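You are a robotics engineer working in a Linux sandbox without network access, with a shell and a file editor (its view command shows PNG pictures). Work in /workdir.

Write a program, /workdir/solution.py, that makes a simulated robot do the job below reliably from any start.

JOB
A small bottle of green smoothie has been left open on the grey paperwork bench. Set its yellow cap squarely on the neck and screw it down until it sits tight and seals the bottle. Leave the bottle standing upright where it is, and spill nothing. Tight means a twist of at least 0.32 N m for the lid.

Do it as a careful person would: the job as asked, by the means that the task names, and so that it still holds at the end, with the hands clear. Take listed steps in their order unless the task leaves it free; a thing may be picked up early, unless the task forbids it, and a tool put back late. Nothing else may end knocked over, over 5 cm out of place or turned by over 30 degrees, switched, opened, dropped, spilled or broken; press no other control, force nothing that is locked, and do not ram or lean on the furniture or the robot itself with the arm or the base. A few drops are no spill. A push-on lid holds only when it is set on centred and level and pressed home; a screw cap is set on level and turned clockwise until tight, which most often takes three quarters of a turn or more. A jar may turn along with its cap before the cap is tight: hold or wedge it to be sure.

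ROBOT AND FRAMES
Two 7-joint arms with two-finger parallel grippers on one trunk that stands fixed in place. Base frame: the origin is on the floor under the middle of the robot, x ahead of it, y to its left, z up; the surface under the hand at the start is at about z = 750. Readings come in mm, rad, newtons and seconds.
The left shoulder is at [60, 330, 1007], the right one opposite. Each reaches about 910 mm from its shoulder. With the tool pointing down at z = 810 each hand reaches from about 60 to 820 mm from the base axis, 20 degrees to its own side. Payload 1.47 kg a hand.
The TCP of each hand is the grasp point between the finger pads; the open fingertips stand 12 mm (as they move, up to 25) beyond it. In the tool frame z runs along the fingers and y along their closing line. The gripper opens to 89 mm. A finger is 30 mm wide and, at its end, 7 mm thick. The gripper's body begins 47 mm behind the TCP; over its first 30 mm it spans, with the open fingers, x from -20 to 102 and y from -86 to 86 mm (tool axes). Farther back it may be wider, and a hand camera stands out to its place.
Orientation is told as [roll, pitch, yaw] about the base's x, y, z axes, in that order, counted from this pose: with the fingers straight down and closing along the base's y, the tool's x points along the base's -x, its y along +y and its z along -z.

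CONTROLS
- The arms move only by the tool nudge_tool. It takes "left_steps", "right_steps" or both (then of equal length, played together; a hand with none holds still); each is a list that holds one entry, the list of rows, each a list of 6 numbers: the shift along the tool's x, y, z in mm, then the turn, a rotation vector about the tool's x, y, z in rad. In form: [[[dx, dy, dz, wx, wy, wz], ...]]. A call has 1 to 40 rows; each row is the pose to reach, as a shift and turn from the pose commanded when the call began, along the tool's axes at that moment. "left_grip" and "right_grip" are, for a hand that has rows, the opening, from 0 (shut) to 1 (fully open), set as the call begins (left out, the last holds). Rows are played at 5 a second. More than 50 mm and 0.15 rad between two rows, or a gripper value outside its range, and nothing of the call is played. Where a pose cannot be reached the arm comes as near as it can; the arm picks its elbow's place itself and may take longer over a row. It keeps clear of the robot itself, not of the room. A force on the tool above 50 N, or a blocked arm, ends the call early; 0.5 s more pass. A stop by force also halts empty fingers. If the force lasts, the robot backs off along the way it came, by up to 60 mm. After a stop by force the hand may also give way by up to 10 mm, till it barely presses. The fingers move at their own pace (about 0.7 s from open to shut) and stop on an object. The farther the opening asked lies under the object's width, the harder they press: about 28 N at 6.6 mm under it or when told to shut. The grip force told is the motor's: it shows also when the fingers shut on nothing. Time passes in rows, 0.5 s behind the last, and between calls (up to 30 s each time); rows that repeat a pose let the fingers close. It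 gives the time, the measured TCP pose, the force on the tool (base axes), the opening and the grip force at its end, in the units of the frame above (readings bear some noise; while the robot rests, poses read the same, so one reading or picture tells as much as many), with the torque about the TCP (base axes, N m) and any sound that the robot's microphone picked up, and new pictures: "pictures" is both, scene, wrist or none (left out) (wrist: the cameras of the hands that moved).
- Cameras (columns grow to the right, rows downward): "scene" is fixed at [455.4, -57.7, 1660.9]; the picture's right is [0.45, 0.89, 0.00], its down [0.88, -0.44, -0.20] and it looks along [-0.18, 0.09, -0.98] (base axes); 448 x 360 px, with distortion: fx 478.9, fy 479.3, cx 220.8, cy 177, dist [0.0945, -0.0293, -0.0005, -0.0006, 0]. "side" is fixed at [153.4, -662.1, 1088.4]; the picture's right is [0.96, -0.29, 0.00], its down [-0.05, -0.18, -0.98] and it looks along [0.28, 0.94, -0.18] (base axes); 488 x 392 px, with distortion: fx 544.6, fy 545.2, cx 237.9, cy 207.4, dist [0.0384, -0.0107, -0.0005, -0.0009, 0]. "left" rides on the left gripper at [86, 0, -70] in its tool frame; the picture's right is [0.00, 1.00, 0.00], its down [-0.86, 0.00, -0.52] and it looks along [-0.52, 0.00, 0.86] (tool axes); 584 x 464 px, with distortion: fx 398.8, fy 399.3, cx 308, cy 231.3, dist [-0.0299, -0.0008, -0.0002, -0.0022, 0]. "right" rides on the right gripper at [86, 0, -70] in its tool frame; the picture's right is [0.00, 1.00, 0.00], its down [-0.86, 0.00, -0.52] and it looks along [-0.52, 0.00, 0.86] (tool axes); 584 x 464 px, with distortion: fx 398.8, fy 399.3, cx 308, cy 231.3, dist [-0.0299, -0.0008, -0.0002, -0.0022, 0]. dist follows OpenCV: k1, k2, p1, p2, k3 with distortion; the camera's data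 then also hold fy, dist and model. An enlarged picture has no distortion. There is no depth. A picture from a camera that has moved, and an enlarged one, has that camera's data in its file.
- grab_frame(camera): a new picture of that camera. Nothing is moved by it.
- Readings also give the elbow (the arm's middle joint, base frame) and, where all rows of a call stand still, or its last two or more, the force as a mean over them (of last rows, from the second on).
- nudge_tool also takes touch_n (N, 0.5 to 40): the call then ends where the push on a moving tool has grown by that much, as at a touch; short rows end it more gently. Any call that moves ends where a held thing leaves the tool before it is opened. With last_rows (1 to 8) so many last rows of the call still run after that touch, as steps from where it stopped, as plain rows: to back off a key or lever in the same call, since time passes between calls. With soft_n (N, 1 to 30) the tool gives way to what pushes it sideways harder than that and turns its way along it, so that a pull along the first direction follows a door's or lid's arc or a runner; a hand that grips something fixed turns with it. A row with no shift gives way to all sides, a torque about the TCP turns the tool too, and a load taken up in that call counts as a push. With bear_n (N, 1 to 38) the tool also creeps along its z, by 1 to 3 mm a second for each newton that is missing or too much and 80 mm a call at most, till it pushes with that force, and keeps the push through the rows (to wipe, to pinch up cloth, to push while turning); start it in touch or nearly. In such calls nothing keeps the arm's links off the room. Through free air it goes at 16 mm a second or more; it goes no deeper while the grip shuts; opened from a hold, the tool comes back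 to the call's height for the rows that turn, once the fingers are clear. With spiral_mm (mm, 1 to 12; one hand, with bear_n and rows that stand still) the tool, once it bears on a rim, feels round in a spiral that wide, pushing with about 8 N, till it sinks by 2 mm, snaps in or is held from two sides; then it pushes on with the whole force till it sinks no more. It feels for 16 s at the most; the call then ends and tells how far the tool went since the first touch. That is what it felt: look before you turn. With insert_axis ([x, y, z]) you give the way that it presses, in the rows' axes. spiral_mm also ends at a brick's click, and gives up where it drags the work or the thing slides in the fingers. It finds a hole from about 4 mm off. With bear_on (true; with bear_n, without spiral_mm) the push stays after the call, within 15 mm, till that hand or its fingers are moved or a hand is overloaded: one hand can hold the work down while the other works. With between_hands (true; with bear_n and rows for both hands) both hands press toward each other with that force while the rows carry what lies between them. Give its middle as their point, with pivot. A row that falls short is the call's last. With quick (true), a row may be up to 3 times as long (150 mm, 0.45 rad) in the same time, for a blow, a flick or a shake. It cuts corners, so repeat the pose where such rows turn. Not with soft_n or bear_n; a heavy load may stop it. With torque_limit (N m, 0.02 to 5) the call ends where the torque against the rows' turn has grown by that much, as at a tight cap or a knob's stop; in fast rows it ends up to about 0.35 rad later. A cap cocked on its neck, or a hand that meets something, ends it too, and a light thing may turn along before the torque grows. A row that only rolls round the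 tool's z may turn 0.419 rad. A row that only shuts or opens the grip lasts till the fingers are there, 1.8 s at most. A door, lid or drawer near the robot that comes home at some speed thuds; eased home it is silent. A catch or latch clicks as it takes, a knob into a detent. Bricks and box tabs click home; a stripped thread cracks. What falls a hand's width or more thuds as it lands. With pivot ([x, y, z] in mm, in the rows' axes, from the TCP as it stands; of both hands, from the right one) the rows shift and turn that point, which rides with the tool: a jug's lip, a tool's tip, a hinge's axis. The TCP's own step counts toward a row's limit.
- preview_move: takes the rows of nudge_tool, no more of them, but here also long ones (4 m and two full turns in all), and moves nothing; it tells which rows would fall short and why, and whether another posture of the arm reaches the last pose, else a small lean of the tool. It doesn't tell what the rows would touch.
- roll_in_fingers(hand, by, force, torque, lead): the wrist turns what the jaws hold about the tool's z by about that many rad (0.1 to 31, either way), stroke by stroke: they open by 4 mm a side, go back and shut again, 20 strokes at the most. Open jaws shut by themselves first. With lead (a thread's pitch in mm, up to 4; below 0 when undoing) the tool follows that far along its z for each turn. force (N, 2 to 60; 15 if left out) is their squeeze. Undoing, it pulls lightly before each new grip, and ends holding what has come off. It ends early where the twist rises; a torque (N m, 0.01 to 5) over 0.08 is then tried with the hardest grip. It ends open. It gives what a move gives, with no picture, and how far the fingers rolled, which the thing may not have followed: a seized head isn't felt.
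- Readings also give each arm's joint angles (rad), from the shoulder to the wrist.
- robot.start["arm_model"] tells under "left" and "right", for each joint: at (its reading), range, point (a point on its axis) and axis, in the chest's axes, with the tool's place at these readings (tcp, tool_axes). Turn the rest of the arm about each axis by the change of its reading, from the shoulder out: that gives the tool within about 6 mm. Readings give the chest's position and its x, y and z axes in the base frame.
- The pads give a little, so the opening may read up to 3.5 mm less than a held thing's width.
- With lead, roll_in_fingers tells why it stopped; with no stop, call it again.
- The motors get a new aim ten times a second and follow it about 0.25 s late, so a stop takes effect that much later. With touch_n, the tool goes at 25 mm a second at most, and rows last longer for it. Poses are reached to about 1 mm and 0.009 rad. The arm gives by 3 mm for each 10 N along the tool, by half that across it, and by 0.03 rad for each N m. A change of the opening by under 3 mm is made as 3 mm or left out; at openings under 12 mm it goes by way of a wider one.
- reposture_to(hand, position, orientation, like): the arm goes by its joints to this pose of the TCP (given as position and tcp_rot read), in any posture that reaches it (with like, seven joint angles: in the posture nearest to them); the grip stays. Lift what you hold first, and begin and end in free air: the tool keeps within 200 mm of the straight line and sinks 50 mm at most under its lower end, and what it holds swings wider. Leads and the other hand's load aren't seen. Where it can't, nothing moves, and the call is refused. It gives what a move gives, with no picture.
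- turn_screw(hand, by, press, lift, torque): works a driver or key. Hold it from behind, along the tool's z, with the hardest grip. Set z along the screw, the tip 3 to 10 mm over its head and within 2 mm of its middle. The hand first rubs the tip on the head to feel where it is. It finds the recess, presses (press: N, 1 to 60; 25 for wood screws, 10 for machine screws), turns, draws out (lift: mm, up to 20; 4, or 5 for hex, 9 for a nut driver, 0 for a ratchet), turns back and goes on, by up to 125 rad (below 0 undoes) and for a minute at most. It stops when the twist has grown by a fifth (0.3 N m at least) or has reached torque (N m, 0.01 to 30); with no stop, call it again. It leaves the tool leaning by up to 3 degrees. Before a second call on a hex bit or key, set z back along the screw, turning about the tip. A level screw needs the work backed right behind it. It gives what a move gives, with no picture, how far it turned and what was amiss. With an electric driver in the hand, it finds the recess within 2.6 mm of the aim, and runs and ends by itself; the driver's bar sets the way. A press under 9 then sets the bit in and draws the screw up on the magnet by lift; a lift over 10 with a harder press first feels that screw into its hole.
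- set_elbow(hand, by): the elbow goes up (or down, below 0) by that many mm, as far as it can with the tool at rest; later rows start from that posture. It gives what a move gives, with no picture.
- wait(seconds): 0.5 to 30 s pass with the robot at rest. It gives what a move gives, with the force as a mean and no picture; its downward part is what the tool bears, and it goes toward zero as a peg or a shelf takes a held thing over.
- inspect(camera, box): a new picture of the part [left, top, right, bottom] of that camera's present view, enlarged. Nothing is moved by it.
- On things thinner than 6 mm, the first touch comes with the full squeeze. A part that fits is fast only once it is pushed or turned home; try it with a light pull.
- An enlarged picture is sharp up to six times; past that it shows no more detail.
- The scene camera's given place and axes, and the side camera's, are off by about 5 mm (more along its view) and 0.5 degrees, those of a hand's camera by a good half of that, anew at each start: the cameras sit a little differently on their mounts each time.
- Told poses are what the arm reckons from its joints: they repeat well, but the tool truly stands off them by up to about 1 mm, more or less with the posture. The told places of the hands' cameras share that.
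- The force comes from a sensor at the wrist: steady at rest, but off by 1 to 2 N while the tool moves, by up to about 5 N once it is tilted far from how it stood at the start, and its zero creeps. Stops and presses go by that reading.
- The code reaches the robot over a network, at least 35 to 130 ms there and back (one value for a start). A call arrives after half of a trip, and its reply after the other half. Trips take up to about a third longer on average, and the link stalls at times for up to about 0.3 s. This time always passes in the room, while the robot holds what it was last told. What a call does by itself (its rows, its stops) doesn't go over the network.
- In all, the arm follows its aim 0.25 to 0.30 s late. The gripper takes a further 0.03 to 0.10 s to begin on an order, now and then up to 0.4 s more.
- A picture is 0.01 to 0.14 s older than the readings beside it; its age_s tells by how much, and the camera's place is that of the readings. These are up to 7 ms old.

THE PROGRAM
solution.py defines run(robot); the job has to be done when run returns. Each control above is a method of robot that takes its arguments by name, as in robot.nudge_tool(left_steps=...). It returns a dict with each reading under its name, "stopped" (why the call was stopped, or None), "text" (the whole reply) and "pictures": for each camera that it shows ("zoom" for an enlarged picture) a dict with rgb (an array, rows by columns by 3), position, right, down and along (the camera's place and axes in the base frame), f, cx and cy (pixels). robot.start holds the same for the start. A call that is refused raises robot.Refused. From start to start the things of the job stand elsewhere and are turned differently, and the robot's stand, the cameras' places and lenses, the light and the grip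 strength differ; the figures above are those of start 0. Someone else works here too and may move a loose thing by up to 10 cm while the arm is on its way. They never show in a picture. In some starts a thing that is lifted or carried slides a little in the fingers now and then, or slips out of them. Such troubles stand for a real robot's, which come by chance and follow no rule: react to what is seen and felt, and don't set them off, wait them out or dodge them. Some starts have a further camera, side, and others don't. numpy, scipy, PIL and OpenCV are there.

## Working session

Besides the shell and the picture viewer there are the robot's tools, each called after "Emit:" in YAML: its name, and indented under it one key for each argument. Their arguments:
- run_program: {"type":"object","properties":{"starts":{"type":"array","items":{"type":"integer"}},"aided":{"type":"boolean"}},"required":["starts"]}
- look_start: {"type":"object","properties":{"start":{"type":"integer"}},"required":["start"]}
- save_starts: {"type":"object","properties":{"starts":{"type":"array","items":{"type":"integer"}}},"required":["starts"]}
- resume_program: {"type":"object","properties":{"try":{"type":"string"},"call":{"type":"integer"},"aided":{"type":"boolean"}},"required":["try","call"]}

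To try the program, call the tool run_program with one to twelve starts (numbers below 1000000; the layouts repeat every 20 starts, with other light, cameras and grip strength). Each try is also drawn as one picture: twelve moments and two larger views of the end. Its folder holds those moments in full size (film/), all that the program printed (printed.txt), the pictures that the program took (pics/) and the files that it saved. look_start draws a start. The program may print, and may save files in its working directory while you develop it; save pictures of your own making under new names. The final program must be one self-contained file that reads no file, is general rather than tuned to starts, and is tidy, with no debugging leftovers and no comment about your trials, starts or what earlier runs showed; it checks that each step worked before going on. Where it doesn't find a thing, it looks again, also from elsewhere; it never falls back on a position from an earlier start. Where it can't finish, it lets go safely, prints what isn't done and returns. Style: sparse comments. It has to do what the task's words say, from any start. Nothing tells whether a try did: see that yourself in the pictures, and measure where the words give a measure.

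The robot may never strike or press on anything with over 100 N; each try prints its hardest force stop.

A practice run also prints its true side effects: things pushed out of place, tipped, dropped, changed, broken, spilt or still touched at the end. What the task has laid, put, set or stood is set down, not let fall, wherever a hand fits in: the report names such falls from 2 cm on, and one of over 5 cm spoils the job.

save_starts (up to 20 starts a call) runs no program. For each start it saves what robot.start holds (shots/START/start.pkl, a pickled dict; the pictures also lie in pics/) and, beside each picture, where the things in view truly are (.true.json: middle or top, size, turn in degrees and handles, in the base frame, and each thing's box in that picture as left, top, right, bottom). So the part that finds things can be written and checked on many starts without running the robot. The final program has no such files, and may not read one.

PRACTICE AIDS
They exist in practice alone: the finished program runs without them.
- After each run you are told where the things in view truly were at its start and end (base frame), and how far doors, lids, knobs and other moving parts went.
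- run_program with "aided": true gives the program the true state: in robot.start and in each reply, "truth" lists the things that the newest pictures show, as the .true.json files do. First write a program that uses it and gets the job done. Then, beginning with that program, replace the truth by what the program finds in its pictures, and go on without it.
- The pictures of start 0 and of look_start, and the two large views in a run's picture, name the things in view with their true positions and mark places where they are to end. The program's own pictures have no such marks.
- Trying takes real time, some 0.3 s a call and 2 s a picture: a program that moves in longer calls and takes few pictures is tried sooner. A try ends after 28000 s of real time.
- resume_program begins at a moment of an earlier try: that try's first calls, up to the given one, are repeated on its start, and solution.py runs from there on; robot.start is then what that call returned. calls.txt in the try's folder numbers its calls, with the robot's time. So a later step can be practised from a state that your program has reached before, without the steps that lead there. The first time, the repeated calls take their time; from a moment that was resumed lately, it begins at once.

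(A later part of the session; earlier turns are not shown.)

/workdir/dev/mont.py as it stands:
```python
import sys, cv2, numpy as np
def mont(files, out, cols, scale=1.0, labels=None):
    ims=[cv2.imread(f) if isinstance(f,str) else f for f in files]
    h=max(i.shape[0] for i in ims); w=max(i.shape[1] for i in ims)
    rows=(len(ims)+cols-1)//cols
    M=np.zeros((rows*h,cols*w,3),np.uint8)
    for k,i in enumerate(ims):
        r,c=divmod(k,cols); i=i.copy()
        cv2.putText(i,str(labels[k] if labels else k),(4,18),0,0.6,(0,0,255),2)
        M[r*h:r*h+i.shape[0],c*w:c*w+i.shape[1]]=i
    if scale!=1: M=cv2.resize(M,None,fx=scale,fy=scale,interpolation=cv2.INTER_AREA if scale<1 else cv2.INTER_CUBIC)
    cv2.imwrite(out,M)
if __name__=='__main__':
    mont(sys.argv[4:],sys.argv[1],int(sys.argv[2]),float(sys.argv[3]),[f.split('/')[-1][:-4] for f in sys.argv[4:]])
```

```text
truly, at the end (base frame, mm): smoothie bottle middle [491.0, -17.0, 824.0], turned 124.0 degrees; lid middle [491.0, -17.0, 894.0], turned 177.0 degrees; set of contract pages middle [675.0, 10.0, 752.0], turned -92.0 degrees; training certificate middle [675.0, 180.0, 750.0], its own corners [[574.0, 259.0, 751.0], [567.0, 111.0, 750.0], [776.0, 101.0, 750.0], [784.0, 248.0, 750.0]], 100% lying open; set of order forms middle [675.0, -160.0, 752.0], turned -88.0 degrees; training certificate middle [675.0, 345.0, 750.0], its own corners [[569.0, 416.0, 750.0], [572.0, 268.0, 750.0], [782.0, 273.0, 750.0], [778.0, 421.0, 751.0]], 100% lying open; printing calculator zero key middle [805.0, -15.0, 785.0], slid to -0.0 (shut 0.0, open 2.0); printing calculator one key middle [830.0, -15.0, 785.0], slid to -0.0 (shut 0.0, open 2.0); printing calculator two key middle [830.0, -40.0, 785.0], slid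 to -0.0 (shut 0.0, open 2.0); printing calculator four key middle [855.0, -15.0, 785.0], slid to -0.0 (shut 0.0, open 2.0); printing calculator five key middle [855.0, -40.0, 785.0], slid to -0.0 (shut 0.0, open 2.0); printing calculator power switch middle [809.0, -137.0, 787.0], turned to -12.0 degrees (shut -12.0, open 12.0); printing calculator six key middle [855.0, -65.0, 785.0], slid to -0.0 (shut 0.0, open 2.0); printing calculator eight key middle [880.0, -40.0, 785.0], slid to -0.0 (shut 0.0, open 2.0); printing calculator nine key middle [880.0, -65.0, 785.0], slid to -0.0 (shut 0.0, open 2.0); label printer middle [915.0, 150.0, 792.0], turned -90.0 degrees
truly, parts that move: printing calculator zero key slides from 0 (shut) to 2 (open) mm: -0 at the start, -0 to -0 on the way, -0 at the end; printing calculator total key slides from 0 (shut) to 2 (open) mm: -0 at the start, -0 to -0 on the way, -0 at the end; label printer print key slides from 0 (shut) to 2 (open) mm: -0 at the start, -0 to -0 on the way, -0 at the end; printing calculator one key slides from 0 (shut) to 2 (open) mm: -0 at the start, -0 to -0 on the way, -0 at the end; printing calculator two key slides from 0 (shut) to 2 (open) mm: -0 at the start, -0 to -0 on the way, -0 at the end; printing calculator four key slides from 0 (shut) to 2 (open) mm: -0 at the start, -0 to -0 on the way, -0 at the end; printing calculator three key slides from 0 (shut) to 2 (open) mm: -0 at the start, -0 to -0 on the way, -0 at the end; printing calculator five key slides from 0 (shut) to 2 (open) mm: -0 at the start, -0 to -0 on the way, -0 at the end
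TRUTH nudge_tool 25.5 lid [490.0, -110.0, 758.0] -> [489.0, -111.0, 940.0] tilt 0 L [493.4, -10.7, 820.2] R [489.6, -110.4, 960.6] 40.4
G1 in hand [ 0.95  0.89 20.12] 0 40.4
   TRUTH nudge_tool 30.2 lid [489.0, -109.0, 939.0] -> [491.0, -17.0, 939.0] tilt 0 L [493.2, -11.0, 820.1] R [492.1, -17.5, 959.9] 40.4
N1 in hand [ 2.21  0.64 20.98] 0 40.4
   TRUTH nudge_tool 31.6 lid [490.0, -16.0, 939.0] -> [490.0, -16.0, 918.0] tilt 0 L [493.2, -11.0, 820.1] R [491.6, -16.9, 938.5] 40.4
N2 in hand [ 2.08  0.54 20.1 ] 0 40.4
   TRUTH nudge_tool 34.2 lid [490.0, -16.0, 918.0] -> [491.0, -16.0, 906.0] tilt 0 L [493.2, -11.0, 820.2] R [492.3, -17.1, 926.3] 40.4
touch right 34.2 [492.3, -17.1, 926.3] [0.0, 0.001, -0.217] [0.0, -0.2, 0.6] [0.02, 0.03, 0.0] 40.4 28.6 -2.436
   TRUTH nudge_tool 39.4 lid [491.0, -16.0, 906.0] -> [492.0, -17.0, 897.0] tilt 0 L [492.5, -11.3, 819.9] R [493.4, -18.2, 917.7] 40.4
   TEXT nudge_tool ['the right tool went since the first touch: [0.6, -1.5, -8.6]', 'stopped in row 4 (right hand): it sank and bears again, or is held from two sides; the commanded pose is now the measured one']
spiral right 39.4 [493.4, -18.2, 917.7] [-0.002, 0.003, -0.218] [1.4, 0.4, 0.3] [0.01, -0.01, 0.0] 40.4 28.1 -2.442
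S in hand [ 1.56  0.91 20.7 ] 0 40.4
turn 0.50 [493.6, -18.4, 917.4] [-0.7, -0.1, 5.7] 0.03 27.6 -1.96
turn 1.00 [493.4, -18.5, 917.1] [-2.5, -1.4, 5.8] 0.02 27.5 -1.468
turn 1.50 [493.1, -18.5, 916.8] [-2.2, -0.9, 6.1] 0.04 28.0 -0.988
turn 2.00 [492.8, -18.5, 916.5] [-2.6, -0.6, 4.3] 0.03 28.0 -0.51
turn 2.50 [492.5, -18.2, 916.2] [-3.3, -1.2, 6.4] 0.04 28.1 -0.035
turn 3.00 [492.7, -18.1, 916.0] [-2.8, 0.0, 4.8] 0.04 27.1 0.442
turn 3.50 [492.9, -17.7, 915.6] [-2.6, -0.3, 5.1] 0.04 27.8 0.911
turn 3.90 [493.0, -17.7, 915.4] [-2.7, 0.6, 6.1] 0.03 28.1 1.283
turn 4.10 [493.0, -17.9, 915.3] [-2.4, 0.7, 5.9] 0.04 27.6 1.468
turn 4.30 [493.1, -17.4, 915.1] [-3.0, -0.3, 6.7] 0.14 27.4 1.649
turn 4.38 [493.2, -17.7, 915.1] [-2.5, 0.8, 5.9] 0.23 27.7 1.716
turn 4.46 [493.3, -17.7, 915.1] [-2.2, 0.8, 6.2] 0.33 28.1 1.785
turn 4.54 [493.1, -17.8, 915.1] [-2.4, 0.9, 6.1] 0.44 28.0 1.852
turn 4.62 [492.9, -17.5, 915.0] [-2.2, -0.1, 6.0] 0.53 28.1 1.925
{'smoothie bottle': {'name': 'smoothie bottle', 'centre': [492.0, -17.0, 824.0], 'size': [56.0, 56.0, 148.0], 'yaw': 123.0, 'tilt': 1, 'foot_top_z': [750.0, 898.0]}, 'lid': {'name': 'lid', 'centre': [492.0, -17.0, 894.0], 'size': [41.0, 41.0, 15.0], 'yaw': 176.0, 'tilt': 1, 'foot_top_z': [886.0, 902.0]}}

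start 6: the program ran to its end; ended at 59 s after 57 calls; force stops 0; side effects: none; picture: runs/008_start6/film.png
truly, at the start (base frame, mm): smoothie bottle middle [392.0, -26.0, 824.0], turned -45.0 degrees; lid middle [440.0, -110.0, 757.0], turned 180.0 degrees
truly, at the end (base frame, mm): smoothie bottle middle [392.0, -26.0, 824.0], turned -45.0 degrees; lid middle [392.0, -26.0, 894.0], turned 153.0 degrees; set of contract pages middle [625.0, 10.0, 752.0], turned -92.0 degrees; training certificate middle [625.0, 180.0, 750.0], its own corners [[524.0, 259.0, 751.0], [517.0, 111.0, 750.0], [726.0, 101.0, 750.0], [734.0, 248.0, 750.0]], 100% lying open; set of order forms middle [625.0, -160.0, 752.0], turned -88.0 degrees; training certificate middle [625.0, 345.0, 750.0], its own corners [[519.0, 416.0, 750.0], [522.0, 268.0, 750.0], [732.0, 273.0, 750.0], [728.0, 421.0, 751.0]], 100% lying open; label printer print key middle [833.0, 97.0, 838.0], slid to -0.0 (shut 0.0, open 2.0)
truly, parts that move: printing calculator zero key slides from 0 (shut) to 2 (open) mm: -0 at the start, -0 to -0 on the way, -0 at the end; printing calculator total key slides from 0 (shut) to 2 (open) mm: -0 at the start, -0 to -0 on the way, -0 at the end; printing calculator one key slides from 0 (shut) to 2 (open) mm: -0 at the start, -0 to -0 on the way, -0 at the end; label printer print key slides from 0 (shut) to 2 (open) mm: -0 at the start, -0 to -0 on the way, -0 at the end; printing calculator two key slides from 0 (shut) to 2 (open) mm: -0 at the start, -0 to -0 on the way, -0 at the end; printing calculator four key slides from 0 (shut) to 2 (open) mm: -0 at the start, -0 to -0 on the way, -0 at the end; printing calculator three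 key slides from 0 (shut) to 2 (open) mm: -0 at the start, -0 to -0 on the way, -0 at the end; printing calculator five key slides from 0 (shut) to 2 (open) mm: -0 at the start, -0 to -0 on the way, -0 at the end
3] [0.012, 1.534, 1.279] [1.1, 0.4, 0.1] [-0.01, 0.0, -0.13] 54.0 23.5 -2.829
yaw turn 4.188000000000001 18.74622175377246 96.74709297958259
every row is in reach ['stopped', 'text', 'every row is in reach', 'truth', 'pictures']
at cap right 20.5 [440.0, -109.5, 778.1] [0.0, -0.002, 2.094] [0.1, 0.0, -0.1] [0.0, 0.02, -0.01] 56.0 0.0 1.436
gripped right 22.2 [439.9, -109.6, 778.1] [0.0, -0.002, 2.094] [0.2, -0.1, 0.0] [0.0, 0.04, 0.0] 40.3 23.7 1.436
   TRUTH nudge_tool 24.1 lid [440.0, -110.0, 758.0] -> [440.0, -111.0, 940.0] tilt 0 L [393.0, -21.8, 820.3] R [439.2, -110.1, 960.4] 40.3
G1 in hand [ 0.94  0.34 20.08] 0 40.3
   TRUTH nudge_tool 28.5 lid [439.0, -109.0, 939.0] -> [391.0, -25.0, 939.0] tilt 0 L [393.0, -21.9, 820.3] R [391.3, -25.3, 959.4] 40.3
N1 in hand [ 0.94  0.79 20.88] 0 40.3
   TRUTH nudge_tool 29.8 lid [391.0, -25.0, 939.0] -> [391.0, -26.0, 917.0] tilt 0 L [393.0, -21.9, 820.3] R [391.8, -26.1, 937.6] 40.3
N2 in hand [ 0.98 -0.06 20.92] 0 40.3
   TRUTH nudge_tool 33.0 lid [391.0, -26.0, 917.0] -> [391.0, -26.0, 897.0] tilt 0 L [392.6, -21.9, 820.2] R [392.2, -26.4, 917.6] 40.3
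touch right 33.0 [392.2, -26.4, 917.6] [0.0, -0.002, -0.078] [-0.2, -0.7, 0.7] [0.02, 0.08, 0.0] 40.3 23.9 -2.318
S in hand [ 1.27  0.31 20.6 ] 0 40.3
turn 0.50 [392.5, -26.0, 917.3] [-0.7, -3.0, 6.3] 0.04 24.6 -1.81
turn 1.00 [392.2, -26.2, 917.2] [-1.7, -2.7, 6.0] 0.03 23.9 -1.316
turn 1.50 [391.8, -26.0, 916.9] [-1.3, -3.3, 6.3] 0.04 23.5 -0.812
turn 2.00 [391.8, -26.3, 916.6] [-2.6, -2.0, 6.4] 0.04 23.8 -0.312
turn 2.50 [391.4, -26.0, 916.2] [-2.0, -2.3, 6.2] 0.04 24.2 0.187
turn 3.00 [391.4, -26.0, 915.8] [-2.3, -2.0, 6.2] 0.04 23.7 0.689
turn 3.50 [391.6, -25.8, 915.5] [-2.7, -1.1, 5.7] 0.03 23.2 1.187
turn 3.90 [391.5, -25.6, 915.1] [-3.4, -0.7, 6.3] 0.02 23.7 1.58
turn 4.10 [391.5, -25.3, 915.0] [-2.5, -2.0, 6.3] 0.03 23.5 1.785
turn 4.30 [391.5, -25.3, 914.8] [-3.1, -1.2, 6.0] 0.13 23.8 1.979
turn 4.38 [391.5, -25.4, 914.8] [-3.1, -1.7, 5.9] 0.23 23.7 2.054
turn 4.46 [391.5, -25.3, 914.7] [-2.6, -1.3, 6.4] 0.35 24.1 2.135
turn 4.54 [391.4, -25.4, 914.7] [-1.1, -0.1, 5.1] 0.45 23.6 2.213
turn 4.62 [391.5, -25.4, 914.6] [-1.1, -0.5, 5.1] 0.53 24.0 2.285
{'smoothie bottle': {'name': 'smoothie bottle', 'centre': [392.0, -26.0, 824.0], 'size': [56.0, 56.0, 148.0], 'yaw': -46.0, 'tilt': 0, 'foot_top_z': [750.0, 898.0]}, 'lid': {'name': 'lid', 'centre': [392.0, -26.0, 894.0], 'size': [41.0, 41.0, 15.0], 'yaw': 152.0, 'tilt': 0, 'foot_top_z': [887.0, 902.0]}}

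start 7: the program ran to its end; ended at 53 s after 55 calls; force stops 0; side effects: none; picture: runs/008_start7/film.png
truly, at the start (base frame, mm): smoothie bottle middle [377.0, 83.0, 824.0], turned -34.0 degrees; lid middle [440.0, -60.0, 757.0], turned 180.0 degrees; set of order forms middle [625.0, -110.0, 752.0], turned -88.0 degrees
truly, at the end (base frame, mm): smoothie bottle middle [377.0, 83.0, 824.0], turned -34.0 degrees; lid middle [377.0, 83.0, 894.0], turned -83.0 degrees; training certificate middle [625.0, 230.0, 750.0], its own corners [[524.0, 309.0, 751.0], [517.0, 161.0, 750.0], [726.0, 151.0, 750.0], [734.0, 298.0, 750.0]], 100% lying open; set of contract pages middle [625.0, 60.0, 752.0], turned -92.0 degrees; training certificate middle [625.0, 395.0, 750.0], its own corners [[519.0, 466.0, 750.0], [522.0, 318.0, 750.0], [732.0, 323.0, 750.0], [728.0, 471.0, 751.0]], 100% lying open; set of order forms middle [625.0, -110.0, 752.0], turned -88.0 degrees; pencil middle [622.0, 540.0, 753.0], turned -179.0 degrees; printing calculator power switch middle [759.0, -87.0, 787.0], turned to -12.0 degrees (shut -12.0, open 12.0); pencil middle [622.0, 570.0, 753.0], turned 178.0 degrees
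truly, parts that move: printing calculator zero key slides from 0 (shut) to 2 (open) mm: -0 at the start, -0 to -0 on the way, -0 at the end; label printer print key slides from 0 (shut) to 2 (open) mm: -0 at the start, -0 to -0 on the way, -0 at the end; printing calculator total key slides from 0 (shut) to 2 (open) mm: -0 at the start, -0 to -0 on the way, -0 at the end; printing calculator one key slides from 0 (shut) to 2 (open) mm: -0 at the start, -0 to -0 on the way, -0 at the end; printing calculator two key slides from 0 (shut) to 2 (open) mm: -0 at the start, -0 to -0 on the way, -0 at the end; printing calculator three key slides from 0 (shut) to 2 (open) mm: -0 at the start, -0 to -0 on the way, -0 at the end; printing calculator four key slides from 0 (shut) to 2 (open) mm: -0 at the start, -0 to -0 on the way, -0 at the end; printing calculator five key slides from 0 (shut) to 2 (open) mm: -0 at the start, -0 to -0 on the way, -0 at the end
 turn -0.034999999999999865 39.17628627409911 156.26259949200897
right hand would fall short: row 2 (row 2: joint 7 at its end (1 is at the shoulder); short by 2.0 mm and 0.105 rad; another posture of the arm reaches the last pose) ['stopped', 'text', 'truth', 'pictures']
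at cap right 16.5 [440.0, -60.3, 778.4] [0.002, 0.0, -0.002] [-0.2, 0.7, 0.0] [-0.11, -0.02, 0.01] 56.0 0.2 -2.656
gripped right 18.1 [440.1, -59.5, 778.5] [0.002, 0.0, -0.002] [-0.4, 0.6, 0.9] [-0.1, 0.0, 0.01] 40.3 27.8 -2.656
   TRUTH nudge_tool 20.0 lid [440.0, -60.0, 758.0] -> [440.0, -60.0, 944.0] tilt 0 L [378.3, 87.8, 820.5] R [439.6, -59.8, 960.0] 40.3
G1 in hand [-0.08 -0.04 16.  ] 0 40.3
   TRUTH nudge_tool 21.6 lid [440.0, -60.0, 944.0] -> [377.0, 83.0, 943.0] tilt 0 L [378.3, 87.7, 820.5] R [376.3, 83.9, 959.7] 40.3
N1 in hand [-0.14 -0.17 16.94] 0 40.3
   TRUTH nudge_tool 23.0 lid [377.0, 83.0, 943.0] -> [377.0, 83.0, 921.0] tilt 0 L [378.2, 87.8, 820.5] R [376.6, 83.4, 938.4] 40.3
N2 in hand [-0.08 -0.08 17.08] 0 40.3
   TRUTH nudge_tool 26.7 lid [377.0, 83.0, 921.0] -> [377.0, 83.0, 897.0] tilt 0 L [378.3, 87.6, 820.3] R [376.5, 83.4, 913.6] 40.3
touch right 26.7 [376.5, 83.4, 913.6] [0.002, 0.0, 0.0] [-0.1, 1.0, 0.5] [-0.01, 0.03, 0.0] 40.3 27.3 -2.267
S in hand [-0.5  -0.43 16.6 ] 0 40.3
turn 0.50 [376.7, 83.4, 913.2] [-2.4, 0.1, 6.5] 0.01 27.5 -1.777
turn 1.00 [376.8, 83.8, 913.1] [-2.2, 0.5, 5.7] 0.0 27.9 -1.285
turn 1.50 [376.9, 83.8, 912.8] [-2.3, 0.4, 6.4] 0.04 28.2 -0.791
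turn 2.00 [376.9, 83.8, 912.5] [-1.8, 1.0, 5.6] 0.02 27.7 -0.297
turn 2.50 [377.0, 83.8, 912.1] [-2.1, 0.3, 6.3] 0.04 28.1 0.201
turn 3.00 [376.9, 83.4, 911.8] [-0.4, 1.0, 6.2] 0.04 27.6 0.686
turn 3.50 [376.9, 83.3, 911.5] [-0.8, 0.1, 4.2] 0.03 27.6 1.178
turn 3.90 [377.2, 83.7, 911.1] [-1.5, 0.2, 5.1] 0.04 28.0 1.573
turn 4.10 [377.3, 83.7, 911.0] [-2.4, -0.2, 6.1] 0.03 27.7 1.766
turn 4.30 [376.8, 83.6, 910.8] [-1.7, -0.3, 7.0] 0.12 27.4 1.962
turn 4.38 [376.8, 83.5, 910.8] [-0.6, 0.0, 5.2] 0.25 28.0 2.033
turn 4.46 [376.9, 83.7, 910.7] [-1.2, 0.1, 6.8] 0.33 27.6 2.105
turn 4.54 [377.1, 84.0, 910.7] [-1.9, -1.4, 6.7] 0.43 27.6 2.182
turn 4.62 [376.9, 84.0, 910.7] [-1.2, -0.6, 6.1] 0.54 27.9 2.26
{'smoothie bottle': {'name': 'smoothie bottle', 'centre': [377.0, 83.0, 824.0], 'size': [56.0, 56.0, 148.0], 'yaw': -35.0, 'tilt': 0, 'foot_top_z': [750.0, 898.0]}, 'lid': {'name': 'lid', 'centre': [377.0, 83.0, 894.0], 'size': [41.0, 41.0, 15.0], 'yaw': -84.0, 'tilt': 0, 'foot_top_z': [887.0, 902.0]}}

start 8: the program ran to its end; ended at 59 s after 57 calls; force stops 0; side effects: none; picture: runs/008_start8/film.png
truly, at the start (base frame, mm): smoothie bottle middle [443.0, 46.0, 824.0], turned -151.0 degrees; lid middle [440.0, -60.0, 757.0], turned 180.0 degrees; set of order forms middle [625.0, -110.0, 752.0], turned -88.0 degrees; training certificate middle [625.0, 230.0, 750.0], its own corners [[524.0, 309.0, 751.0], [517.0, 161.0, 750.0], [726.0, 151.0, 750.0], [734.0, 298.0, 750.0]], 100% lying open; set of invoices middle [625.0, -280.0, 756.0], turned -90.0 degrees; set of invoices middle [625.0, -280.0, 752.0], turned -92.0 degrees; set of contract pages middle [625.0, 60.0, 752.0], turned -92.0 degrees; training certificate middle [625.0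, 395.0, 750.0], its own corners [[519.0, 466.0, 750.0], [522.0, 318.0, 750.0], [732.0, 323.0, 750.0], [728.0, 471.0, 751.0]], 100% lying open; printing calculator power switch middle [759.0, -87.0, 787.0], turned to -12.0 degrees (shut -12.0, open 12.0); printing calculator total key middle [755.0, 10.0, 785.0], slid to -0.0 (shut 0.0, open 2.0); printing calculator plus key middle [780.0, -40.0, 785.0], slid to -0.0 (shut 0.0, open 2.0)
truly, at the end (base frame, mm): smoothie bottle middle [443.0, 46.0, 824.0], turned -150.0 degrees; lid middle [443.0, 46.0, 894.0], turned 171.0 degrees; training certificate middle [625.0, 230.0, 750.0], its own corners [[524.0, 309.0, 751.0], [517.0, 161.0, 750.0], [726.0, 151.0, 750.0], [734.0, 298.0, 750.0]], 100% lying open; set of contract pages middle [625.0, 60.0, 752.0], turned -92.0 degrees; training certificate middle [625.0, 395.0, 750.0], its own corners [[519.0, 466.0, 750.0], [522.0, 318.0, 750.0], [732.0, 323.0, 750.0], [728.0, 471.0, 751.0]], 100% lying open; set of order forms middle [625.0, -110.0, 752.0], turned -88.0 degrees; printing calculator zero key middle [755.0, 35.0, 785.0], slid to -0.0 (shut 0.0, open 2.0); printing calculator total key middle [755.0, 10.0, 785.0], slid to -0.0 (shut 0.0, open 2.0); printing calculator one key middle [780.0, 35.0, 785.0], slid to -0.0 (shut 0.0, open 2.0); printing calculator two key middle [780.0, 10.0, 785.0], slid to -0.0 (shut 0.0, open 2.0); printing calculator three key middle [780.0, -15.0, 785.0], slid to -0.0 (shut 0.0, open 2.0); printing calculator plus key middle [780.0, -40.0, 785.0], slid to -0.0 (shut 0.0, open 2.0); printing calculator power switch middle [759.0, -87.0, 787.0], turned to -12.0 degrees (shut -12.0, open 12.0); label printer middle [865.0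, 200.0, 792.0], turned -90.0 degrees; set of invoices middle [625.0, -280.0, 756.0], turned -90.0 degrees; set of invoices middle [625.0, -280.0, 752.0], turned -92.0 degrees
truly, parts that move: printing calculator power switch turns from -12 (shut) to 12 (open) degrees: -12 at the start, -12 to -12 on the way, -12 at the end; printing calculator total key slides from 0 (shut) to 2 (open) mm: -0 at the start, -0 to -0 on the way, -0 at the end; printing calculator plus key slides from 0 (shut) to 2 (open) mm: -0 at the start, -0 to -0 on the way, -0 at the end; printing calculator zero key slides from 0 (shut) to 2 (open) mm: -0 at the start, -0 to -0 on the way, -0 at the end; label printer print key slides from 0 (shut) to 2 (open) mm: -0 at the start, -0 to -0 on the way, -0 at the end; printing calculator one key slides from 0 (shut) to 2 (open) mm: -0 at the start, -0 to -0 on the way, -0 at the end; printing calculator two key slides from 0 (shut) to 2 (open) mm: -0 at the start, -0 to -0 on the way, -0 at the end; printing calculator four key slides from 0 (shut) to 2 (open) mm: -0 at the start, -0 to -0 on the way, -0 at the end
held left 10.6 [444.4, 51.2, 819.8] [0.0, 1.531, 1.372] [-0.3, 0.0, 0.9] [0.09, -0.04, 0.01] 52.8 27.0 -2.796
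yaw turn 4.444000000000001 23.440547128616558 106.04244433244644
every row is in reach ['stopped', 'text', 'every row is in reach', 'truth', 'pictures']
at cap right 20.2 [440.0, -60.5, 778.2] [0.001, 0.0, 1.839] [-0.1, -0.1, 0.5] [0.0, -0.03, 0.0] 56.0 0.1 1.689
gripped right 21.9 [439.8, -60.7, 778.1] [0.001, 0.0, 1.839] [-0.2, 0.0, 0.7] [-0.01, -0.02, -0.01] 40.4 27.4 1.689
   TRUTH nudge_tool 23.8 lid [440.0, -60.0, 758.0] -> [439.0, -60.0, 940.0] tilt 0 L [444.4, 51.3, 819.8] R [439.6, -60.3, 960.2] 40.4
G1 in hand [-0.04 -0.11 20.04] 0 40.4
   TRUTH nudge_tool 28.4 lid [440.0, -60.0, 940.0] -> [443.0, 46.0, 939.0] tilt 0 L [444.4, 51.3, 819.8] R [442.9, 46.5, 959.3] 40.4
N1 in hand [-0.02 -0.1  20.86] 0 40.4
   TRUTH nudge_tool 29.7 lid [443.0, 46.0, 939.0] -> [444.0, 46.0, 918.0] tilt 0 L [444.4, 51.3, 819.8] R [443.0, 46.0, 937.8] 40.4
N2 in hand [-0.   -0.01 19.96] 0 40.4
   TRUTH nudge_tool 33.0 lid [443.0, 46.0, 918.0] -> [443.0, 46.0, 897.0] tilt 0 L [444.5, 51.5, 819.7] R [442.6, 46.1, 917.5] 40.4
touch right 33.0 [442.6, 46.1, 917.5] [0.0, 0.0, -0.022] [-0.8, -0.3, 0.6] [-0.09, -0.08, -0.01] 40.4 27.9 -2.412
S in hand [-0.4  -0.09 20.5 ] 0 40.4
turn 0.50 [442.9, 46.2, 917.2] [-2.7, -1.0, 5.7] 0.0 27.7 -1.923
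turn 1.00 [443.2, 46.5, 916.7] [-1.7, -0.4, 4.6] 0.03 27.5 -1.431
turn 1.50 [443.6, 46.9, 916.4] [-1.5, -0.5, 6.2] 0.02 28.1 -0.944
turn 2.00 [443.3, 46.5, 916.0] [0.5, 1.0, 3.9] 0.02 28.3 -0.452
turn 2.50 [443.5, 46.7, 915.8] [-0.1, -1.0, 6.6] 0.0 28.2 0.037
turn 3.00 [443.8, 46.2, 915.3] [-1.0, -1.4, 4.8] 0.03 27.8 0.52
turn 3.50 [443.6, 45.9, 915.0] [-1.1, -1.7, 5.2] 0.02 27.7 1.004
turn 3.90 [443.5, 46.0, 914.8] [0.3, -0.8, 6.4] -0.01 27.4 1.391
turn 4.10 [443.4, 45.6, 914.6] [-0.7, -0.8, 6.9] 0.04 28.2 1.583
turn 4.30 [443.5, 45.8, 914.5] [-1.5, -1.4, 5.5] 0.11 28.5 1.772
turn 4.38 [443.3, 45.8, 914.5] [-1.2, -1.7, 6.8] 0.25 28.0 1.841
turn 4.46 [443.1, 45.9, 914.4] [0.0, -1.4, 5.1] 0.33 27.9 1.922
turn 4.54 [443.3, 45.8, 914.4] [-1.4, -2.2, 7.5] 0.43 28.1 1.986
turn 4.62 [443.4, 46.0, 914.4] [-1.5, -1.7, 5.5] 0.53 28.1 2.061
{'smoothie bottle': {'name': 'smoothie bottle', 'centre': [443.0, 46.0, 824.0], 'size': [56.0, 56.0, 148.0], 'yaw': -151.0, 'tilt': 0, 'foot_top_z': [750.0, 898.0]}, 'lid': {'name': 'lid', 'centre': [443.0, 47.0, 894.0], 'size': [41.0, 41.0, 15.0], 'yaw': 170.0, 'tilt': 0, 'foot_top_z': [887.0, 902.0]}}

start 9: the program ran to its end; ended at 55 s after 55 calls; force stops 0; side effects: none; picture: runs/008_start9/film.png
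truly, at the start (base frame, mm): smoothie bottle middle [491.0, 79.0, 824.0], turned 137.0 degrees; lid middle [490.0, -60.0, 757.0], turned 180.0 degrees
truly, at the end (base frame, mm): smoothie bottle middle [491.0, 79.0, 824.0], turned 136.0 degrees; lid middle [491.0, 79.0, 894.0], turned -83.0 degrees; training certificate middle [675.0, 230.0, 750.0], its own corners [[574.0, 309.0, 751.0], [567.0, 161.0, 750.0], [776.0, 151.0, 750.0], [784.0, 298.0, 750.0]], 100% lying open; set of contract pages middle [675.0, 60.0, 752.0], turned -92.0 degrees; training certificate middle [675.0, 395.0, 750.0], its own corners [[569.0, 466.0, 750.0], [572.0, 318.0, 750.0], [782.0, 323.0, 750.0], [778.0, 471.0, 751.0]], 100% lying open; set of order forms middle [675.0, -110.0, 752.0], turned -88.0 degrees; pencil middle [672.0, 540.0, 753.0], turned -179.0 degrees; pencil middle [672.0, 570.0, 753.0], turned 178.0 degrees
truly, parts that move: printing calculator zero key slides from 0 (shut) to 2 (open) mm: -0 at the start, -0 to -0 on the way, -0 at the end; label printer print key slides from 0 (shut) to 2 (open) mm: -0 at the start, -0 to -0 on the way, -0 at the end; printing calculator total key slides from 0 (shut) to 2 (open) mm: -0 at the start, -0 to -0 on the way, -0 at the end; printing calculator one key slides from 0 (shut) to 2 (open) mm: -0 at the start, -0 to -0 on the way, -0 at the end; printing calculator two key slides from 0 (shut) to 2 (open) mm: -0 at the start, -0 to -0 on the way, -0 at the end; printing calculator four key slides from 0 (shut) to 2 (open) mm: -0 at the start, -0 to -0 on the way, -0 at the end; printing calculator three key slides from 0 (shut) to 2 (open) mm: -0 at the start, -0 to -0 on the way, -0 at the end; printing calculator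 five key slides from 0 (shut) to 2 (open) mm: -0 at the start, -0 to -0 on the way, -0 at the end
999999999989 23.885672289602496 139.00359707575916
right hand would fall short: row 2 (row 2: joint 7 at its end (1 is at the shoulder); short by 0.0 mm and 0.227 rad; another posture of the arm reaches the last pose) ['stopped', 'text', 'truth', 'pictures']
at cap right 18.4 [490.0, -60.2, 778.0] [-0.002, -0.002, 0.0] [0.3, -0.4, 0.1] [0.07, 0.04, 0.0] 56.0 0.1 -2.728
gripped right 20.0 [489.8, -60.3, 777.8] [-0.002, -0.002, 0.0] [0.4, -0.4, 0.3] [0.05, 0.06, 0.0] 40.4 28.5 -2.728
   TRUTH nudge_tool 21.8 lid [490.0, -61.0, 758.0] -> [490.0, -61.0, 939.0] tilt 0 L [491.3, 84.4, 819.9] R [489.7, -59.7, 959.1] 40.4
G1 in hand [-0.05 -1.04 20.82] 0 40.4
   TRUTH nudge_tool 24.0 lid [490.0, -61.0, 939.0] -> [492.0, 78.0, 940.0] tilt 0 L [491.3, 84.4, 819.9] R [491.2, 78.8, 960.4] 40.4
N1 in hand [-0.95 -0.95 20.08] 0 40.4
   TRUTH nudge_tool 26.0 lid [492.0, 78.0, 940.0] -> [491.0, 78.0, 918.0] tilt 0 L [491.3, 84.4, 819.9] R [491.0, 79.4, 937.9] 40.4
N2 in hand [ 0.01 -1.07 19.98] 0 40.4
   TRUTH nudge_tool 29.1 lid [491.0, 78.0, 918.0] -> [491.0, 79.0, 897.0] tilt 0 L [491.5, 84.4, 819.8] R [490.9, 79.5, 917.3] 40.4
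touch right 29.1 [490.9, 79.5, 917.3] [-0.002, -0.002, 0.0] [-1.3, -0.9, 1.0] [0.11, -0.01, 0.04] 40.4 28.1 -2.461
S in hand [-0.06 -0.46 20.3 ] 0 40.4
turn 0.50 [490.9, 79.1, 916.9] [-0.5, 1.2, 5.2] 0.02 27.8 -1.981
turn 1.00 [491.3, 79.5, 916.7] [-3.4, -1.2, 6.7] 0.03 27.8 -1.503
turn 1.50 [491.2, 79.3, 916.3] [-1.4, 0.0, 4.8] 0.02 27.3 -1.025
turn 2.00 [490.9, 79.4, 915.8] [-2.7, -0.8, 6.0] 0.04 28.2 -0.548
turn 2.50 [490.9, 79.1, 915.5] [-2.4, -0.2, 5.1] 0.04 28.1 -0.077
turn 3.00 [490.7, 79.9, 915.3] [-2.5, -0.8, 6.2] 0.02 27.9 0.401
turn 3.50 [491.0, 79.6, 915.0] [-3.2, -0.5, 6.8] 0.02 27.7 0.871
turn 3.90 [490.9, 80.1, 914.4] [-2.7, -0.1, 6.4] 0.01 27.4 1.255
turn 4.10 [491.0, 80.1, 914.3] [-3.0, -0.5, 7.5] 0.01 27.8 1.443
turn 4.30 [490.5, 80.0, 914.1] [-1.6, 0.5, 5.8] 0.11 27.8 1.623
turn 4.38 [491.1, 80.0, 914.1] [-3.4, -0.2, 6.6] 0.21 28.0 1.696
turn 4.46 [490.7, 79.9, 914.0] [-1.7, 0.2, 5.3] 0.34 27.9 1.773
turn 4.54 [490.7, 80.1, 914.0] [-3.4, -0.4, 6.6] 0.44 27.4 1.843
turn 4.62 [490.8, 80.2, 913.9] [-3.4, -0.7, 6.5] 0.53 27.5 1.911
{'smoothie bottle': {'name': 'smoothie bottle', 'centre': [491.0, 79.0, 824.0], 'size': [56.0, 56.0, 148.0], 'yaw': 135.0, 'tilt': 0, 'foot_top_z': [750.0, 898.0]}, 'lid': {'name': 'lid', 'centre': [491.0, 79.0, 894.0], 'size': [41.0, 41.0, 15.0], 'yaw': -84.0, 'tilt': 0, 'foot_top_z': [887.0, 902.0]}}

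start 10: the program ran to its end; ended at 54 s after 57 calls; force stops 0; side effects: none; picture: runs/008_start10/film.png
truly, at the start (base frame, mm): smoothie bottle middle [353.0, 42.0, 824.0], turned 6.0 degrees; lid middle [390.0, -110.0, 757.0], turned 180.0 degrees; set of order forms middle [575.0, -160.0, 752.0], turned -88.0 degrees; set of invoices middle [575.0, -330.0, 756.0], turned -90.0 degrees; set of invoices middle [575.0, -330.0, 752.0], turned -92.0 degrees; training certificate middle [575.0, 180.0, 750.0], its own corners [[474.0, 259.0, 751.0], [467.0, 111.0, 750.0], [676.0, 101.0, 750.0], [684.0, 249.0, 750.0]], 100% lying open; set of contract pages middle [575.0, 10.0, 752.0], turned -92.0 degrees; printing calculator power switch middle [709.0, -137.0, 787.0], turned to -12.0 degrees (shut -12.0, open 12.0); printing calculator total key middle [705.0, -40.0, 785.0], slid to -0.0 (shut 0.0, open 2.0); printing calculator plus key middle [730.0, -90.0, 785.0], slid to -0.0 (shut 0.0, open 2.0); printing calculator three key middle [730.0, -65.0, 785.0], slid to -0.0 (shut 0.0, open 2.0); printing calculator zero key middle [705.0, -15.0, 785.0], slid to -0.0 (shut 0.0, open 2.0); training certificate middle [575.0, 345.0, 750.0], its own corners [[469.0, 416.0, 750.0], [472.0, 268.0, 750.0], [682.0, 273.0, 750.0], [678.0, 421.0, 751.0]], 100% lying open; printing calculator two key middle [730.0, -40.0, 785.0], slid to -0.0 (shut 0.0, open 2.0); printing calculator times key middle [755.0, -90.0, 785.0], slid to -0.0 (shut 0.0, open 2.0); printing calculator one key middle [730.0, -15.0, 785.0], slid to -0.0 (shut 0.0, open 2.0)
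truly, at the end (base frame, mm): smoothie bottle middle [353.0, 42.0, 824.0], turned 6.0 degrees; lid middle [353.0, 42.0, 894.0], turned -112.0 degrees; training certificate middle [575.0, 180.0, 750.0], its own corners [[474.0, 259.0, 751.0], [467.0, 111.0, 750.0], [676.0, 101.0, 750.0], [684.0, 249.0, 750.0]], 100% lying open; set of contract pages middle [575.0, 10.0, 752.0], turned -92.0 degrees; training certificate middle [575.0, 345.0, 750.0], its own corners [[469.0, 416.0, 750.0], [472.0, 268.0, 750.0], [682.0, 273.0, 750.0], [678.0, 421.0, 751.0]], 100% lying open; printing calculator zero key middle [705.0, -15.0, 785.0], slid to -0.0 (shut 0.0, open 2.0); set of order forms middle [575.0, -160.0, 752.0], turned -88.0 degrees; printing calculator total key middle [705.0, -40.0, 785.0], slid to -0.0 (shut 0.0, open 2.0); printing calculator one key middle [730.0, -15.0, 785.0], slid to -0.0 (shut 0.0, open 2.0); printing calculator two key middle [730.0, -40.0, 785.0], slid to -0.0 (shut 0.0, open 2.0); label printer print key middle [783.0, 97.0, 838.0], slid to -0.0 (shut 0.0, open 2.0); printing calculator four key middle [755.0, -15.0, 785.0], slid to -0.0 (shut 0.0, open 2.0); printing calculator three key middle [730.0, -65.0, 785.0], slid to -0.0 (shut 0.0, open 2.0); pencil middle [572.0, 490.0, 753.0], turned -179.0 degrees; printing calculator five key middle [755.0, -40.0, 785.0], slid to -0.0 (shut 0.0, open 2.0); printing calculator plus key middle [730.0, -90.0, 785.0], slid to -0.0 (shut 0.0, open 2.0)
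truly, parts that move: printing calculator power switch turns from -12 (shut) to 12 (open) degrees: -12 at the start, -12 to -12 on the way, -12 at the end; printing calculator total key slides from 0 (shut) to 2 (open) mm: -0 at the start, -0 to -0 on the way, -0 at the end; printing calculator plus key slides from 0 (shut) to 2 (open) mm: -0 at the start, -0 to -0 on the way, -0 at the end; printing calculator three key slides from 0 (shut) to 2 (open) mm: -0 at the start, -0 to -0 on the way, -0 at the end; printing calculator zero key slides from 0 (shut) to 2 (open) mm: -0 at the start, -0 to -0 on the way, -0 at the end; printing calculator two key slides from 0 (shut) to 2 (open) mm: -0 at the start, -0 to -0 on the way, -0 at the end; printing calculator times key slides from 0 (shut) to 2 (open) mm: -0 at the start, -0 to -0 on the way, -0 at the end; printing calculator one key slides from 0 (shut) to 2 (open) mm: -0 at the start, -0 to -0 on the way, -0 at the end
at cap right 15.9 [390.4, -109.8, 777.6] [0.005, -0.002, 0.002] [-0.2, 0.2, 0.0] [-0.02, -0.02, 0.0] 56.0 0.0 -2.841
gripped right 17.6 [390.5, -109.9, 777.5] [0.004, -0.002, 0.0] [0.0, -0.2, 0.2] [0.04, 0.0, -0.01] 40.5 27.9 -2.841
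   TRUTH nudge_tool 19.4 lid [390.0, -110.0, 758.0] -> [389.0, -110.0, 945.0] tilt 0 L [355.2, 47.3, 820.6] R [389.6, -110.0, 959.9] 40.5
G1 in hand [ 0.93 -0.03 14.98] 0 40.5
   TRUTH nudge_tool 21.1 lid [389.0, -110.0, 945.0] -> [353.0, 43.0, 945.0] tilt 0 L [355.2, 47.2, 820.6] R [353.3, 42.3, 959.8] 40.5
N1 in hand [ 1.07  0.94 14.96] 0 40.5
   TRUTH nudge_tool 22.4 lid [352.0, 43.0, 945.0] -> [352.0, 43.0, 923.0] tilt 0 L [355.2, 47.2, 820.6] R [353.1, 42.6, 938.3] 40.5
N2 in hand [ 1.03  0.88 15.06] 0 40.5
   TRUTH nudge_tool 25.4 lid [352.0, 43.0, 923.0] -> [352.0, 43.0, 905.0] tilt 0 L [355.2, 47.2, 820.6] R [353.0, 42.5, 920.5] 40.5
touch right 25.4 [353.0, 42.5, 920.5] [0.0, 0.0, 0.002] [-0.5, -0.5, 0.0] [0.07, -0.07, 0.0] 40.5 27.9 -2.299
S in hand [ 1.   0.5 15.5] 0 40.5
   TRUTH nudge_tool 27.0 lid [352.0, 43.0, 905.0] -> [353.0, 42.0, 897.0] tilt 0 L [355.0, 47.4, 820.5] R [353.4, 41.8, 912.2] 40.5
turn 0.50 [353.4, 41.8, 912.2] [0.3, -2.0, 2.0] 0.0 27.4 -1.808
turn 1.00 [353.4, 41.6, 911.8] [0.1, -2.2, 5.8] 0.04 27.5 -1.311
turn 1.50 [353.3, 41.8, 911.7] [-1.0, -2.7, 6.7] 0.03 28.0 -0.817
turn 2.00 [353.0, 41.6, 911.4] [-2.2, -3.4, 7.3] 0.03 27.6 -0.319
turn 2.50 [352.7, 41.9, 910.9] [-1.1, -3.3, 6.7] 0.04 27.4 0.182
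turn 3.00 [352.4, 42.1, 910.5] [-0.9, -1.8, 4.6] 0.02 27.3 0.682
turn 3.50 [352.7, 42.6, 910.2] [-2.5, -1.9, 6.3] 0.03 27.1 1.176
turn 3.90 [352.5, 42.5, 909.9] [-0.5, -1.2, 6.4] 0.04 27.5 1.576
turn 4.10 [352.5, 42.4, 909.8] [-2.0, -1.4, 7.0] -0.01 27.9 1.773
turn 4.30 [352.6, 42.5, 909.7] [-0.9, 0.1, 4.9] 0.04 27.3 1.976
turn 4.50 [352.9, 42.5, 909.5] [-0.9, -1.2, 7.1] 0.02 27.7 2.173
turn 4.70 [352.9, 42.4, 909.4] [-1.1, -0.8, 5.0] 0.0 27.9 2.368
turn 4.90 [353.1, 42.4, 909.3] [-1.2, -1.5, 6.8] 0.25 27.3 2.557
turn 4.98 [353.1, 42.3, 909.3] [-0.2, -0.7, 4.5] 0.37 28.3 2.635
turn 5.06 [353.1, 42.3, 909.2] [-0.5, 0.1, 3.3] 0.44 27.8 2.71
turn 5.14 [353.1, 42.5, 909.2] [-0.3, -1.8, 6.3] 0.53 27.7 2.787
{'smoothie bottle': {'name': 'smoothie bottle', 'centre': [353.0, 42.0, 824.0], 'size': [56.0, 56.0, 148.0], 'yaw': 5.0, 'tilt': 0, 'foot_top_z': [750.0, 898.0]}, 'lid': {'name': 'lid', 'centre': [353.0, 42.0, 894.0], 'size': [41.0, 41.0, 15.0], 'yaw': -114.0, 'tilt': 0, 'foot_top_z': [887.0, 902.0]}}
```

```bash
cd /workdir; ls runs/008_start1/pics/*.png | tail -5; python3 - <<'E'
import sys,pickle,cv2; sys.path.insert(0,'dev')
from mont import mont
L=pickle.load(open('runs/008_start1/log.pkl','rb'))
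print([e['tag'] for e in L])
sel=[e for e in L if e['tag'] in('R0','R1','R2','R4','N1','lost')]
mont([cv2.cvtColor(e['pic']['rgb'],cv2.COLOR_RGB2BGR) for e in sel],'dev/m.png',3,0.85,[e['tag'] for e in sel])
E
```

```text
runs/008_start1/pics/027_right.png
runs/008_start1/pics/029_right.png
runs/008_start1/pics/031_right.png
runs/008_start1/pics/035_right.png
runs/008_start1/pics/036_scene.png
['L1', 'L2', 'L3', 'L4', 'L5', 'R0', 'R1', 'R2', 'R3', 'R4', 'G0', 'G1', 'N1', 'lost']
```

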